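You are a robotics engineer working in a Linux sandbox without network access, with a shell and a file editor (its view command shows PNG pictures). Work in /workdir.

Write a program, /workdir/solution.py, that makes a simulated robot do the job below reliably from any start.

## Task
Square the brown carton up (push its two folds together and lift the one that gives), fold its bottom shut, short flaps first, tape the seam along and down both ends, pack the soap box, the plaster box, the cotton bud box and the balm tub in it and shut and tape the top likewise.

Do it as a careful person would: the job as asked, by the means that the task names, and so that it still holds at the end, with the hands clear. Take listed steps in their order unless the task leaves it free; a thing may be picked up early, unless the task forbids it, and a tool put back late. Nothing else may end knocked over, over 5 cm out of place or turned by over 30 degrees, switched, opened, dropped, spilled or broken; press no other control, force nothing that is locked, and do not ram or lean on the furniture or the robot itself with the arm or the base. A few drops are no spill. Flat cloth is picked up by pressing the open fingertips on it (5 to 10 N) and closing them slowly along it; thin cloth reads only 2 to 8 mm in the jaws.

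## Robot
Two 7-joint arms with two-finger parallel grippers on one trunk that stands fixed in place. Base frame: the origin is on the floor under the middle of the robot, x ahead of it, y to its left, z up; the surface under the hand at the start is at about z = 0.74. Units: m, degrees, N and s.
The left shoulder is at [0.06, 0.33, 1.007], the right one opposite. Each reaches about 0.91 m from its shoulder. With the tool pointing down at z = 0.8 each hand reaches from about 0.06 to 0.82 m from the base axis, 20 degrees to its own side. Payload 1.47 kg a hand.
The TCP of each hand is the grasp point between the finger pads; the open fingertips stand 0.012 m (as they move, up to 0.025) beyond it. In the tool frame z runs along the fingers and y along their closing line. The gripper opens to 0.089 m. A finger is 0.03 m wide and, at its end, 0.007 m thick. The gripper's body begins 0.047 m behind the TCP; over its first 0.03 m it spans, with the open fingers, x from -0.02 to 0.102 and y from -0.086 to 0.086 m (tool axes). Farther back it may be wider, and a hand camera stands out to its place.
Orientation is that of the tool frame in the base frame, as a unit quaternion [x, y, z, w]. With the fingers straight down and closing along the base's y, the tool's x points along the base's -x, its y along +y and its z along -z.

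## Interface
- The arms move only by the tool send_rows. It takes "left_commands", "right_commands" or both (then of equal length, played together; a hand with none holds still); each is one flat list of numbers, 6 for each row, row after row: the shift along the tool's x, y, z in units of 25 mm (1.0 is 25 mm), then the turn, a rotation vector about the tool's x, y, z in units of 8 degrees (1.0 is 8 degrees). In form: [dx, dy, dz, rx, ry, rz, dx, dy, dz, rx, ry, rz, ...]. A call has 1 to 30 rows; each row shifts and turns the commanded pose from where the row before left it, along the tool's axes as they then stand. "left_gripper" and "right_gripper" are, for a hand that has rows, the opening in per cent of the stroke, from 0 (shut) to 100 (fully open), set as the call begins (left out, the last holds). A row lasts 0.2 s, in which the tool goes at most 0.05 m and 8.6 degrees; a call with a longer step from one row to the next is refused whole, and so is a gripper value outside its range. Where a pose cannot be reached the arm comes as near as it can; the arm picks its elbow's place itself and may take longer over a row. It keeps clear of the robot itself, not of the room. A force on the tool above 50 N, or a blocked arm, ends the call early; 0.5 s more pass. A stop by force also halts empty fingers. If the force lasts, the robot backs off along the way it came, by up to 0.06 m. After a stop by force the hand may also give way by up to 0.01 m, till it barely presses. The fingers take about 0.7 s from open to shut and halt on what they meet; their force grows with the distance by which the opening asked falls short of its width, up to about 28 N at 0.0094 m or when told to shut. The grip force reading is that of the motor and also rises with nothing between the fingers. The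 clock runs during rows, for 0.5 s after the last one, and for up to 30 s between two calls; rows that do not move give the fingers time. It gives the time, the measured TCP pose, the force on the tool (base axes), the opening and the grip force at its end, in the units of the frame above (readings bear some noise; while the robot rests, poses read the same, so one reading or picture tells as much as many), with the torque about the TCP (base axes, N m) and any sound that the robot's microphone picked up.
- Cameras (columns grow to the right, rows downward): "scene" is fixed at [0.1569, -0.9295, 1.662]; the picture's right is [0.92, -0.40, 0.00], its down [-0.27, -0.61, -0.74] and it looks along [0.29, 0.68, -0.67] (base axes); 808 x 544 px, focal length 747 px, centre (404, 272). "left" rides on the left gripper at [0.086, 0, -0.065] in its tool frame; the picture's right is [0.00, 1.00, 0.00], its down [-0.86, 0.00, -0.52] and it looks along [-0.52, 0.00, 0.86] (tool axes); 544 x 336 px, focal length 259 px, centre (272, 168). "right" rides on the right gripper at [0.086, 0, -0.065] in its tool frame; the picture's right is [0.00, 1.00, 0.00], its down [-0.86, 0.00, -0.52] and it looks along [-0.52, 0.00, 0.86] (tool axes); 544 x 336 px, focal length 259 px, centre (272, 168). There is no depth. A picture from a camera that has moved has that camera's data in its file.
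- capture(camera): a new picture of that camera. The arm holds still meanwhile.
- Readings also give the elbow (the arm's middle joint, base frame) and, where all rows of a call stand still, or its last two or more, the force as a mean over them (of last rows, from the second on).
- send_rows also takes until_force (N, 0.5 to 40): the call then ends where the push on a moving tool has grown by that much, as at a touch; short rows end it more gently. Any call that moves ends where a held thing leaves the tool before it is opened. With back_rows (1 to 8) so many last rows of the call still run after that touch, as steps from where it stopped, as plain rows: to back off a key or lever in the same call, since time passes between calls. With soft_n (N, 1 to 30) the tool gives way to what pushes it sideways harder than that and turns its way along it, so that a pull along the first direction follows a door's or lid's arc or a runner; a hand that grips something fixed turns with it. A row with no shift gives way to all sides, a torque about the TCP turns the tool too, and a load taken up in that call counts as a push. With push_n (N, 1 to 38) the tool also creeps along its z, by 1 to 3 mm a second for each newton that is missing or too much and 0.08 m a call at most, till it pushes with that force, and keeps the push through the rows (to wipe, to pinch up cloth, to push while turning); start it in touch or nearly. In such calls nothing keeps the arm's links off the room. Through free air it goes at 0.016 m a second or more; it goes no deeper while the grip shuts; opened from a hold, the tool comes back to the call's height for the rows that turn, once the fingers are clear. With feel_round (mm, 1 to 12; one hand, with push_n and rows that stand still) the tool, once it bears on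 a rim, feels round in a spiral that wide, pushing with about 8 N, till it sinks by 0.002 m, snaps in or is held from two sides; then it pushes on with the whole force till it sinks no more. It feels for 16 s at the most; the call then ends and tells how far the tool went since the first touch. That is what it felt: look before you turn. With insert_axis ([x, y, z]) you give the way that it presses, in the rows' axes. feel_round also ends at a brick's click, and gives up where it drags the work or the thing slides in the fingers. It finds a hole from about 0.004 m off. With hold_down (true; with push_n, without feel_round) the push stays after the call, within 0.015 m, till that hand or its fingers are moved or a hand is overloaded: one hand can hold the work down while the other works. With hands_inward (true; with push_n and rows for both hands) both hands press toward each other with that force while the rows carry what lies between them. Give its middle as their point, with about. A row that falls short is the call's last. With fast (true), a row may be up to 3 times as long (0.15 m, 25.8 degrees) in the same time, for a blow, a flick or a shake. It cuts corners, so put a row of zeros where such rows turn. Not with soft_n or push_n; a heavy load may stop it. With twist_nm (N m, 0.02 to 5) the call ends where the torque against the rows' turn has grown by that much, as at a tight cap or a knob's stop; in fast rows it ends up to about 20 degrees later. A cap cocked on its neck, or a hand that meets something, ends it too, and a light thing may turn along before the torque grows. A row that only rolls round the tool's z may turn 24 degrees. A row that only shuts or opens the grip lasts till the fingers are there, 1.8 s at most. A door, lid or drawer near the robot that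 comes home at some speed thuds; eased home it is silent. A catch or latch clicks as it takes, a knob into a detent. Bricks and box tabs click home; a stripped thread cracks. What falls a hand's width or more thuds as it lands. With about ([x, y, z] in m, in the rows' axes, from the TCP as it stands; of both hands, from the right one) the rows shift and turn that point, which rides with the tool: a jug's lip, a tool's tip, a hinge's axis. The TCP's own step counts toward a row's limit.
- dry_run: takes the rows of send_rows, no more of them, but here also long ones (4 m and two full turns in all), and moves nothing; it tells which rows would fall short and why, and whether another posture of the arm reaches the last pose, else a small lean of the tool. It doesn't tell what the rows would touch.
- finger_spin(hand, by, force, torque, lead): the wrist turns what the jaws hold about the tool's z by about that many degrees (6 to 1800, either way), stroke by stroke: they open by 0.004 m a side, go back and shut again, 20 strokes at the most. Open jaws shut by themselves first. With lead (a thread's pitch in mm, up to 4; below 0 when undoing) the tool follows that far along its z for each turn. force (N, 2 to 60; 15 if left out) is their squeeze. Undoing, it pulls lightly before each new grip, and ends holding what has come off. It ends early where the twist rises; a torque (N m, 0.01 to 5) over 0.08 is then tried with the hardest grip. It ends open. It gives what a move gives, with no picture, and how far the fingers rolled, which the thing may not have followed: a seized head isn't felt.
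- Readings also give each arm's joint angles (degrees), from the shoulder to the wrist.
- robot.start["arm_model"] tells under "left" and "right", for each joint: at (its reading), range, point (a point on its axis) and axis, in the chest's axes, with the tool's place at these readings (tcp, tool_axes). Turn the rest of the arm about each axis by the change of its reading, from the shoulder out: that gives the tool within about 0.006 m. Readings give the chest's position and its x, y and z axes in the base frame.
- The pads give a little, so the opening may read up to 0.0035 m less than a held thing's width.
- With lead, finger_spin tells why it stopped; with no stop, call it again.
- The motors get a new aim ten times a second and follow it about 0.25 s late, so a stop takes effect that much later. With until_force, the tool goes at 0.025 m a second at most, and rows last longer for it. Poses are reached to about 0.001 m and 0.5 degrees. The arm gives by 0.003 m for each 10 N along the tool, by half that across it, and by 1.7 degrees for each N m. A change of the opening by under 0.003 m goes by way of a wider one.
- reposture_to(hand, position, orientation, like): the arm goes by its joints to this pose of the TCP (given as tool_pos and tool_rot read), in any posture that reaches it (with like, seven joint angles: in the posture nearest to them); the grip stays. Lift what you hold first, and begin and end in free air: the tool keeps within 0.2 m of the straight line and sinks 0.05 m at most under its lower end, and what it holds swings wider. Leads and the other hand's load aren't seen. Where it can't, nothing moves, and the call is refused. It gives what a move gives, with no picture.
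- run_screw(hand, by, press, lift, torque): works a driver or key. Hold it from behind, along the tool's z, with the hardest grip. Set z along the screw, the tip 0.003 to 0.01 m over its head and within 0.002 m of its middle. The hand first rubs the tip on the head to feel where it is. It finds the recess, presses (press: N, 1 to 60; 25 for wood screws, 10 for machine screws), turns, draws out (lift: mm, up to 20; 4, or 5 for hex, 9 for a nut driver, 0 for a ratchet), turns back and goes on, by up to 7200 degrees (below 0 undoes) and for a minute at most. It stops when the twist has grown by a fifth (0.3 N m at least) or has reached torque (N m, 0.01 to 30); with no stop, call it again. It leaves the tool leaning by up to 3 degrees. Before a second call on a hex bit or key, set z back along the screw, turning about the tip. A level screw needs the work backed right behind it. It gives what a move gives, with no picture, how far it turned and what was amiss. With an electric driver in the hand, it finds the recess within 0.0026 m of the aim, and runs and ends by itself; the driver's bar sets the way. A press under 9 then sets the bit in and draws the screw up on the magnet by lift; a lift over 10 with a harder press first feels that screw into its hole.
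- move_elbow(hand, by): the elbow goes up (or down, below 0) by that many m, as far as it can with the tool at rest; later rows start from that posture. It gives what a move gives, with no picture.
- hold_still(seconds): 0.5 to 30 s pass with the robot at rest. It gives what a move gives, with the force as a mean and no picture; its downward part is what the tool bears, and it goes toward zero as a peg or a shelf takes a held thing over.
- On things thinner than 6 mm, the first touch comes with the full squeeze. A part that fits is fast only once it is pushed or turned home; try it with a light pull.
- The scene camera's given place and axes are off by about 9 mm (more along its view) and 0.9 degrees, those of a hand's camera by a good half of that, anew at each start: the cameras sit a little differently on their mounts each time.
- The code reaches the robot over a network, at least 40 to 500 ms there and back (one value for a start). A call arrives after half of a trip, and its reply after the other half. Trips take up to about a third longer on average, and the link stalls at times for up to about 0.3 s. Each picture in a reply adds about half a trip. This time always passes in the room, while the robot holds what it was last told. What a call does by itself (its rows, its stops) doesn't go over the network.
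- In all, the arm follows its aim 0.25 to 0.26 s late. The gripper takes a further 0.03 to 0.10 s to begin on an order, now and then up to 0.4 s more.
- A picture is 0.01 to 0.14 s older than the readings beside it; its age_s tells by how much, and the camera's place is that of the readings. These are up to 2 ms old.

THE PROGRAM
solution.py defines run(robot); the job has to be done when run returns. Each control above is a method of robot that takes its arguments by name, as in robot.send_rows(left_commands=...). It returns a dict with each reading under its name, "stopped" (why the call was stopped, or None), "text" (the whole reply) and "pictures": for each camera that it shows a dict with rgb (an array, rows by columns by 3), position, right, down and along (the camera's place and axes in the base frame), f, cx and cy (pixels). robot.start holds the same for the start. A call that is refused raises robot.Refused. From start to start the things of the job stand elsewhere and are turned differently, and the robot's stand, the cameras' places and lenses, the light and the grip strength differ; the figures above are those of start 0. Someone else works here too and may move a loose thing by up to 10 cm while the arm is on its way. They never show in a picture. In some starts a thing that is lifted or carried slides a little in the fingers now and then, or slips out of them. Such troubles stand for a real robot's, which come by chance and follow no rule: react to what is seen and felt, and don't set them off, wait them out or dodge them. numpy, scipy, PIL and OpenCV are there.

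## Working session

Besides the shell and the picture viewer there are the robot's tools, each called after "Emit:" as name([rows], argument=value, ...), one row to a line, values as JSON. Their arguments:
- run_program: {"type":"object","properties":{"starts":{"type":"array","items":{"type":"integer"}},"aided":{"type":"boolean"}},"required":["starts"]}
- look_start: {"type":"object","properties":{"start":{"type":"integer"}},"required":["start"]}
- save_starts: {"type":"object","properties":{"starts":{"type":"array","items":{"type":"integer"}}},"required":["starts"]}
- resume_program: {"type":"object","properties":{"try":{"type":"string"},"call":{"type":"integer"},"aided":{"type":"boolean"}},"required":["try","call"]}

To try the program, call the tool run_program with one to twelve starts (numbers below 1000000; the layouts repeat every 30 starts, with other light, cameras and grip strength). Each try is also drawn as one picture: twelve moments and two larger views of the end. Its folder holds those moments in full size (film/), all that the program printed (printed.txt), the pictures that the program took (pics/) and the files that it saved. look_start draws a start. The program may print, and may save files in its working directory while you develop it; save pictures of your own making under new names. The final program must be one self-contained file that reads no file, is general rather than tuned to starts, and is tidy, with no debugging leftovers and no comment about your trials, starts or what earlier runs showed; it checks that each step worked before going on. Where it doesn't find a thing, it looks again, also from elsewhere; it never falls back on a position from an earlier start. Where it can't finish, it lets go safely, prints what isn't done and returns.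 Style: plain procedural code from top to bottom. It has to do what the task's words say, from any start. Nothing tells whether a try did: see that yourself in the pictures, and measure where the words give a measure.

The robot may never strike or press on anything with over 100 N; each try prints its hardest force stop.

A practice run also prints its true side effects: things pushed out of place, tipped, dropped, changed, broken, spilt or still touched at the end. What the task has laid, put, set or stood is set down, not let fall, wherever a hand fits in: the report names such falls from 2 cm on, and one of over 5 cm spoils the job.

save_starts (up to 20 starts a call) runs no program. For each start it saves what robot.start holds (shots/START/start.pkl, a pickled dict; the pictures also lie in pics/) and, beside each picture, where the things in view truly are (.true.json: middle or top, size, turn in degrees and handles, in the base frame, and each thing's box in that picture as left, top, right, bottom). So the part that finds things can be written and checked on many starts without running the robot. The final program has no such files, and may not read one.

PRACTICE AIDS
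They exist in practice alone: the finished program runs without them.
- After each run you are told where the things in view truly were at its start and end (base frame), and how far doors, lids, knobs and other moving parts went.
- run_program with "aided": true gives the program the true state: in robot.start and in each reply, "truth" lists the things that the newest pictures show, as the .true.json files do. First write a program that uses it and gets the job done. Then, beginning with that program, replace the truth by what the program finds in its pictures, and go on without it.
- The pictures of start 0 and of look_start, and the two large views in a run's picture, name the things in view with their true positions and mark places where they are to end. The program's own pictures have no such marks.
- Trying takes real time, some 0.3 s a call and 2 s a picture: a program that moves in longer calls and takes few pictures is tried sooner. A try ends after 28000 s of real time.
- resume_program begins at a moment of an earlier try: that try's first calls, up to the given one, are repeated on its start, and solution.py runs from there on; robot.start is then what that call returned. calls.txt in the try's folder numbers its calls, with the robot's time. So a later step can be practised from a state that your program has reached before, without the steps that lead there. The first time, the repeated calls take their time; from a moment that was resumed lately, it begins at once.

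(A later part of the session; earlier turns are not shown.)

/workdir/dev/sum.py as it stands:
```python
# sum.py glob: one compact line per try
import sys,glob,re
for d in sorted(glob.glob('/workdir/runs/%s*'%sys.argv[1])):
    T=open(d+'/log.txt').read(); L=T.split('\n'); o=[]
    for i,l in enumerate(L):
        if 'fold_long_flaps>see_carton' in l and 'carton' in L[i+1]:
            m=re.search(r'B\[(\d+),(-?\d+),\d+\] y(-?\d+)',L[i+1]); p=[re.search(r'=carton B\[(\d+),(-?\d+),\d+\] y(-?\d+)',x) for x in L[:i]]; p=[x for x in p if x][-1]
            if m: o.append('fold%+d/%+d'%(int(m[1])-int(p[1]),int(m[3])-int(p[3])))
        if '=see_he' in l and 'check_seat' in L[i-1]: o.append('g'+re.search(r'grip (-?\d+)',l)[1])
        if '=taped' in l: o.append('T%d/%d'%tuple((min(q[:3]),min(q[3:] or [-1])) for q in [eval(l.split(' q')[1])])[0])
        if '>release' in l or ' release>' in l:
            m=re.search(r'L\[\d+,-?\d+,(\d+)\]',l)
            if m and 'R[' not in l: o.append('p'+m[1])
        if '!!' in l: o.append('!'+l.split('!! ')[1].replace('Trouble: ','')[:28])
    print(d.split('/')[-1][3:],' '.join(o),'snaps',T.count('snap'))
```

```bash
cd /workdir; python dev/sum.py 057; wc -l src/*.py
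```

```text
_start100 fold+7/-4 g-98 g-98 T31/13 T18/10 p786 !the fingers did not get the  p809 p785 p812 fold-1/+1 g-96 g-98 T18/9 T13/10 snaps 4
_start115 fold+6/-5 g-95 g-92 T29/8 T14/9 p785 p809 p785 p783 fold+2/+0 g-94 g-92 T13/9 T9/9 snaps 5
_start123 fold+9/-5 !a thing slipped out of the r fold+3/+0 g-94 g-94 T33/3 !the tape does not run in one !the carton is not where it s fold+2/-1 g-97 g-101 T33/4 T17/21 !the soap box does not lie re p785 p813 p786 p812 fold+3/+1 g-99 g-106 T16/4 T16/13 snaps 5
_start98 fold+9/-7 g-97 g-91 T33/6 T14/9 p786 p809 p785 p784 fold+1/+0 g-98 g-96 T13/6 T8/7 snaps 5
  310 src/a_base.py
  308 src/b_see.py
   42 src/b_truth.py
  599 src/c_steps.py
  220 src/d_mend.py
 1479 total
```

```bash
cd /workdir; cat src/a_base.py
```

```text
"""Square a flat carton, shut and tape its bottom, pack four goods in it, shut and tape its top.

Lengths are in metres and angles in degrees. A pose is (position, 3 x 3 axes) of a TCP. A carton's
own level axes are u (along its length, to the left) and v (across it, away from the robot).
"""
import re
from contextlib import suppress
from itertools import product

import cv2
import numpy as np
from scipy.spatial.transform import Rotation

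X, Y, Z = np.eye(3)
HANDS = ("left", "right")
SIDES = {"left": 1, "right": -1}
TABLE = 0.74

# The gripper, in tool axes.
STROKE = 0.089
TIP = 0.0243
WRIST = 0.27
CAMERA_AT = np.array([0.086, 0.0, -0.065])
CAMERA_AXES = np.array([[0, -0.8565, -0.5163], [1, 0, 0], [0, -0.5163, 0.8565]])
# Wrist joint angles that pick an arm's posture.
CAMERA_FAR, CAMERA_OUT, CAMERA_UP, FROM_NEAR = (0, 70, 0), (20, 60, 90), (75, 55, -145), (-70, 20, 90)

# The carton: half its outer length, width and shut height, and the height of its middle by stance.
HALF_L, HALF_W, HALF_H, FLAP = 0.113, 0.0785, 0.0525, 0.075
STANCES = {"lying": 0, "bottom up": 90, "upright": -90}
MIDDLE = {"lying": 0.0785, "bottom up": 0.126, "upright": 0.0525}

# The tape gun, in its own axes: x from handle to nose, z up as it lies.
ROLLER, ROLLER_R = np.array([0.142, -0.0505, 0.0]), 0.012
GUN_HUB = np.array([0.0368, 0.0095, 0.0])
GUN_NOSE = np.array([0.152, -0.019, -0.029])
GUN_GRIP = np.array([-0.095, -0.017, -0.006])
GUN_HALF = 0.029
GUN_WEIGHT, GUN_MASS_AT = 4.0, np.array([0.035, 0.0, 0.0])

# The goods: width, length and height.
GOODS = {"soap box": (0.052, 0.082, 0.030), "plaster box": (0.050, 0.075, 0.026),
         "cotton bud box": (0.050, 0.085, 0.034), "balm tub": (0.052, 0.052, 0.033)}
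TRAY_TOP = TABLE + 0.006

# Colours as a hue, its tolerance and the least saturation, in the plane of log(red / green) and log(blue / green).
COLOURS = {"card": (-47, 23, 0.16), "tape": (-52, 20, 0.3), "red": (0, 24, 0.3), "soap box": (-81, 11, 0.25),
           "plaster box": (0, 20, 0.3), "cotton bud box": (135, 28, 0.26), "balm tub": (-150, 28, 0.2)}

S = {}


class Trouble(Exception):
    """A step did not go as it should."""


# ---------------------------------------------------------------- geometry

def sin(a):
    return np.sin(np.radians(a))


def cos(a):
    return np.cos(np.radians(a))


def norm(v):
    return float(np.linalg.norm(v))


def unit(v):
    return np.asarray(v, float) / norm(v)


def turn(axis, angle):
    x, y, z = unit(axis)
    k = np.array([[0, -z, y], [z, 0, -x], [-y, x, 0]])
    return np.eye(3) + sin(angle) * k + (1 - cos(angle)) * k @ k


def rotvec(axes):
    return Rotation.from_matrix(axes).as_rotvec()


def tool_axes(z, x):
    z = unit(z)
    x = unit(x - z * (x @ z))
    return np.column_stack([x, np.cross(z, x), z])


def closing_along(y, z):
    return tool_axes(y, z)[:, [1, 2, 0]]


def heading(axes):
    return float(np.degrees(np.arctan2(axes[1, 0], axes[0, 0])))


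def tip_length(width):
    return float(np.interp(width, [0, 0.0127, 0.036, 0.0623, STROKE], [TIP, 0.0251, 0.0246, 0.0208, 0.0123]))


def place(point, axes, offset):
    """The pose that brings a point of the tool (offset) to a point in the room."""
    return point - axes @ np.asarray(offset, float), axes


def shifted(pose, by):
    return pose[0] + by, pose[1]


def camera_pose(target, along, distance, down):
    """The pose from which a hand's camera looks at the target, with its picture's down as given."""
    view = tool_axes(along, down)
    camera = np.column_stack([-view[:, 1], view[:, 0], view[:, 2]])
    return place(target - view[:, 2] * distance, Rotation.from_matrix(camera @ CAMERA_AXES.T).as_matrix(), CAMERA_AT)


# ---------------------------------------------------------------- arm model

def shoulder(hand):
    return np.array([0.06, 0.33 * SIDES[hand], 1.007])


def forward(hand, joints):
    """The TCP's position and axes, the Jacobian and the elbow at these joint angles."""
    model, chest = S["robot"].start["arm_model"][hand], np.array(S["robot"].start["chest position"])
    axes, shift, points, hinges = np.eye(3), np.zeros(3), [], []
    for axis, point, rest, angle in zip(model["axis"], model["point"], model["at"], joints):
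        point = chest + point
        points.append(axes @ point + shift)
        hinges.append(axes @ unit(axis))
        step = turn(axis, angle - rest)
        shift, axes = shift + axes @ (point - step @ point), axes @ step
    tcp, hinges = axes @ (chest + model["tcp"]) + shift, np.array(hinges)
    jacobian = np.vstack([np.cross(hinges, tcp - points).T, 0.3 * hinges.T])
    return tcp, Rotation.from_matrix(axes @ np.array(model["tool_axes"]).T).as_matrix(), jacobian, points[3]


def solve(hand, pose, joints):
    limits = np.array(S["robot"].start["arm_model"][hand]["range"])
    for _ in range(80):
        tcp, axes, jacobian, _ = forward(hand, joints)
        error = np.r_[pose[0] - tcp, 0.3 * rotvec(pose[1] @ axes.T)]
        if norm(error) < 2e-4:
            return joints
        step = jacobian.T @ np.linalg.solve(jacobian @ jacobian.T + 1e-4 * np.eye(6), error)
        joints = np.clip(joints + np.degrees(step * min(1, 0.3 / np.abs(step).max())), limits[:, 0] + 3, limits[:, 1] - 3)
    raise Trouble("a pose is out of the %s arm's reach" % hand)


def posture(hand, pose, wrist):
    """Joint angles for a pose, with the wrist near the given angles and the elbow high."""
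    limits = np.array(S["robot"].start["arm_model"][hand]["range"])

    def cost(q):
        return 0.02 * (((2 * q - limits.sum(1)) / (limits[:, 1] - limits[:, 0])) ** 8).sum() - forward(hand, q)[3][2]

    joints = solve(hand, pose, np.array([25, 15, 0, 120, *wrist], float))
    for _ in range(60):
        free = np.linalg.svd(forward(hand, joints)[2])[2][-1]
        slope = cost(joints + free) - cost(joints - free)
        if abs(slope) < 2e-5:
            break
        joints = solve(hand, pose, joints - free * np.clip(slope * 4000, -6, 6))
    return joints


# ---------------------------------------------------------------- moving

def reading(hand, name):
    return np.array(S["now"][hand + "_" + name], float)


def measured(hand):
    return reading(hand, "tool_pos"), Rotation.from_quat(reading(hand, "tool_rot")).as_matrix()


def between(a, b, count):
    spin = rotvec(a[1].T @ b[1])
    return [(a[0] + (b[0] - a[0]) * k, a[1] @ Rotation.from_rotvec(spin * k).as_matrix())
            for k in np.linspace(0, 1, count + 1)[1:]]


def commands(start, path):
    rows = []
    for a, b in zip([start] + path, path):
        rows += [*(a[1].T @ (b[0] - a[0]) / 0.025), *(np.degrees(rotvec(a[1].T @ b[1])) / 8)]
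    return [float(x) for x in rows]


def note(reply):
    S["now"] = reply
    for line in re.findall(r"heard:(.*)", reply["text"]):
        S["heard"] += re.findall(r"[a-z]+", line)


def play(paths, widths=None, **options):
    """Run the hands along their lists of poses. Returns False where a touch ended the move."""
    count = len(next(iter(paths.values())))
    while count:
        call = dict(options)
        before = {hand: measured(hand) for hand in HANDS}
        for hand, path in paths.items():
            call[hand + "_commands"] = commands(S[hand], path[:30])
            S[hand] = path[:30][-1]
            if widths and hand in widths:
                call[hand + "_gripper"] = float(np.clip(100 * widths[hand] / STROKE, 0, 100))
        note(S["robot"].send_rows(**call))
        stopped, short = S["now"]["stopped"], "out of reach" in S["now"]["text"]
        if stopped or short:
            for hand in HANDS:
                if hand in paths:
                    S[hand] = measured(hand)
                elif stopped and "measured one" in stopped:
                    # A stop also takes the push off a hand that stands still.
                    note(S["robot"].send_rows(**{hand + "_commands": commands(before[hand], between(before[hand], S[hand], 2))}))
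        for hand, (least, _) in list(S["holding"].items()):
            if reading(hand, "width") < least:
                del S["holding"][hand]
                raise Trouble("a thing slipped out of the %s hand" % hand)
        if short:
            raise Trouble("a pose is out of reach")
        if stopped and "as was asked" in stopped:
            return False
        if stopped and "left the tool" not in stopped:
            raise Trouble("the arm met something")
        if stopped:
            # Fingers that merely lift off a surface stop the call too: go on from where the hands are.
            row = int(re.search(r"row (\d+)", stopped).group(1)) - 1
            paths = {hand: between(S[hand], path[min(row, count - 1)], 3) + path[row + 1:] for hand, path in paths.items()}
        else:
            paths = {hand: path[30:] for hand, path in paths.items()}
        count = len(next(iter(paths.values())))
    return True


def go(targets, step=0.04, spin=8.0, rows=1, widths=None, **options):
    """Move the hands straight to their poses, by at most step and spin a row."""
    for hand, (position, axes) in targets.items():
        rows = max(rows, norm(position - S[hand][0]) / step, np.degrees(norm(rotvec(S[hand][1].T @ axes))) / spin)
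    return play({hand: between(S[hand], pose, int(np.ceil(rows))) for hand, pose in targets.items()}, widths, **options)


def sweep(poses_at, values, widths=None, **options):
    """Move through poses_at(value), one row for each value."""
    stations = [poses_at(value) for value in values]
    return play({hand: [poses[hand] for poses in stations] for hand in stations[0]}, widths, **options)


def span(a, b, step):
    return np.linspace(a, b, int(abs(b - a) / step) + 2)[1:]


def shift(hand, by, **options):
    return go({hand: shifted(S[hand], by)}, **options)


def grip(hand, width):
    go({hand: S[hand]}, rows=4, widths={hand: width})


def wait(seconds):
    note(S["robot"].hold_still(seconds=seconds))


def swing(hand, pose, wrist):
    """Take an empty hand through free air to a pose, in the posture that the wrist angles pick."""
    start, goal = reading(hand, "joint angles"), posture(hand, pose, wrist)
    lowest = min(S[hand][0][2], pose[0][2])
    for k in np.linspace(0, 1, int(np.abs(goal - start).max() / 70) + 2)[1:]:
        joints = start + (goal - start) * k
        position, axes = pose if k == 1 else forward(hand, joints)[:2]
        position = np.maximum(position, [-1, -1, lowest])
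        joints = solve(hand, (position, axes), joints)
        note(S["robot"].reposture_to(hand=hand, position=position.tolist(), like=joints.tolist(),
                                     orientation=Rotation.from_matrix(axes).as_quat().tolist()))
        if S["now"]["stopped"]:
            S[hand] = measured(hand)
            raise Trouble("the arm met something")
        S[hand] = (position, axes)


def rise(hands=HANDS, height=1.0):
    """Lift the hands to a height where they clear all things on the table, and draw in one that would get out of reach."""
    low = {hand: shifted(S[hand], Z * (height - S[hand][0][2])) for hand in hands if S[hand][0][2] < height - 0.005}
    for hand, (position, axes) in low.items():
        arm = position - WRIST * axes[:, 2] - shoulder(hand)
        low[hand] = (position - unit(arm * [1, 1, 0]) * 1.2 * max(0, norm(arm) - 0.69), axes)
    if low:
        go(low, step=0.03)


def release(hand, width):
    del S["holding"][hand]
    grip(hand, width)


def advance(hand, pose, move=go, **options):
    """Move into a narrow place, and keep the way back out of it."""
    S["way out"][hand].append(S[hand])
    move({hand: pose}, **options)


def touch(targets, force=8, **options):
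    """Move where nothing should be in the way, and stop where something is."""
    if not go(targets, until_force=force, **options):
        raise Trouble("a hand met something on its way")
```

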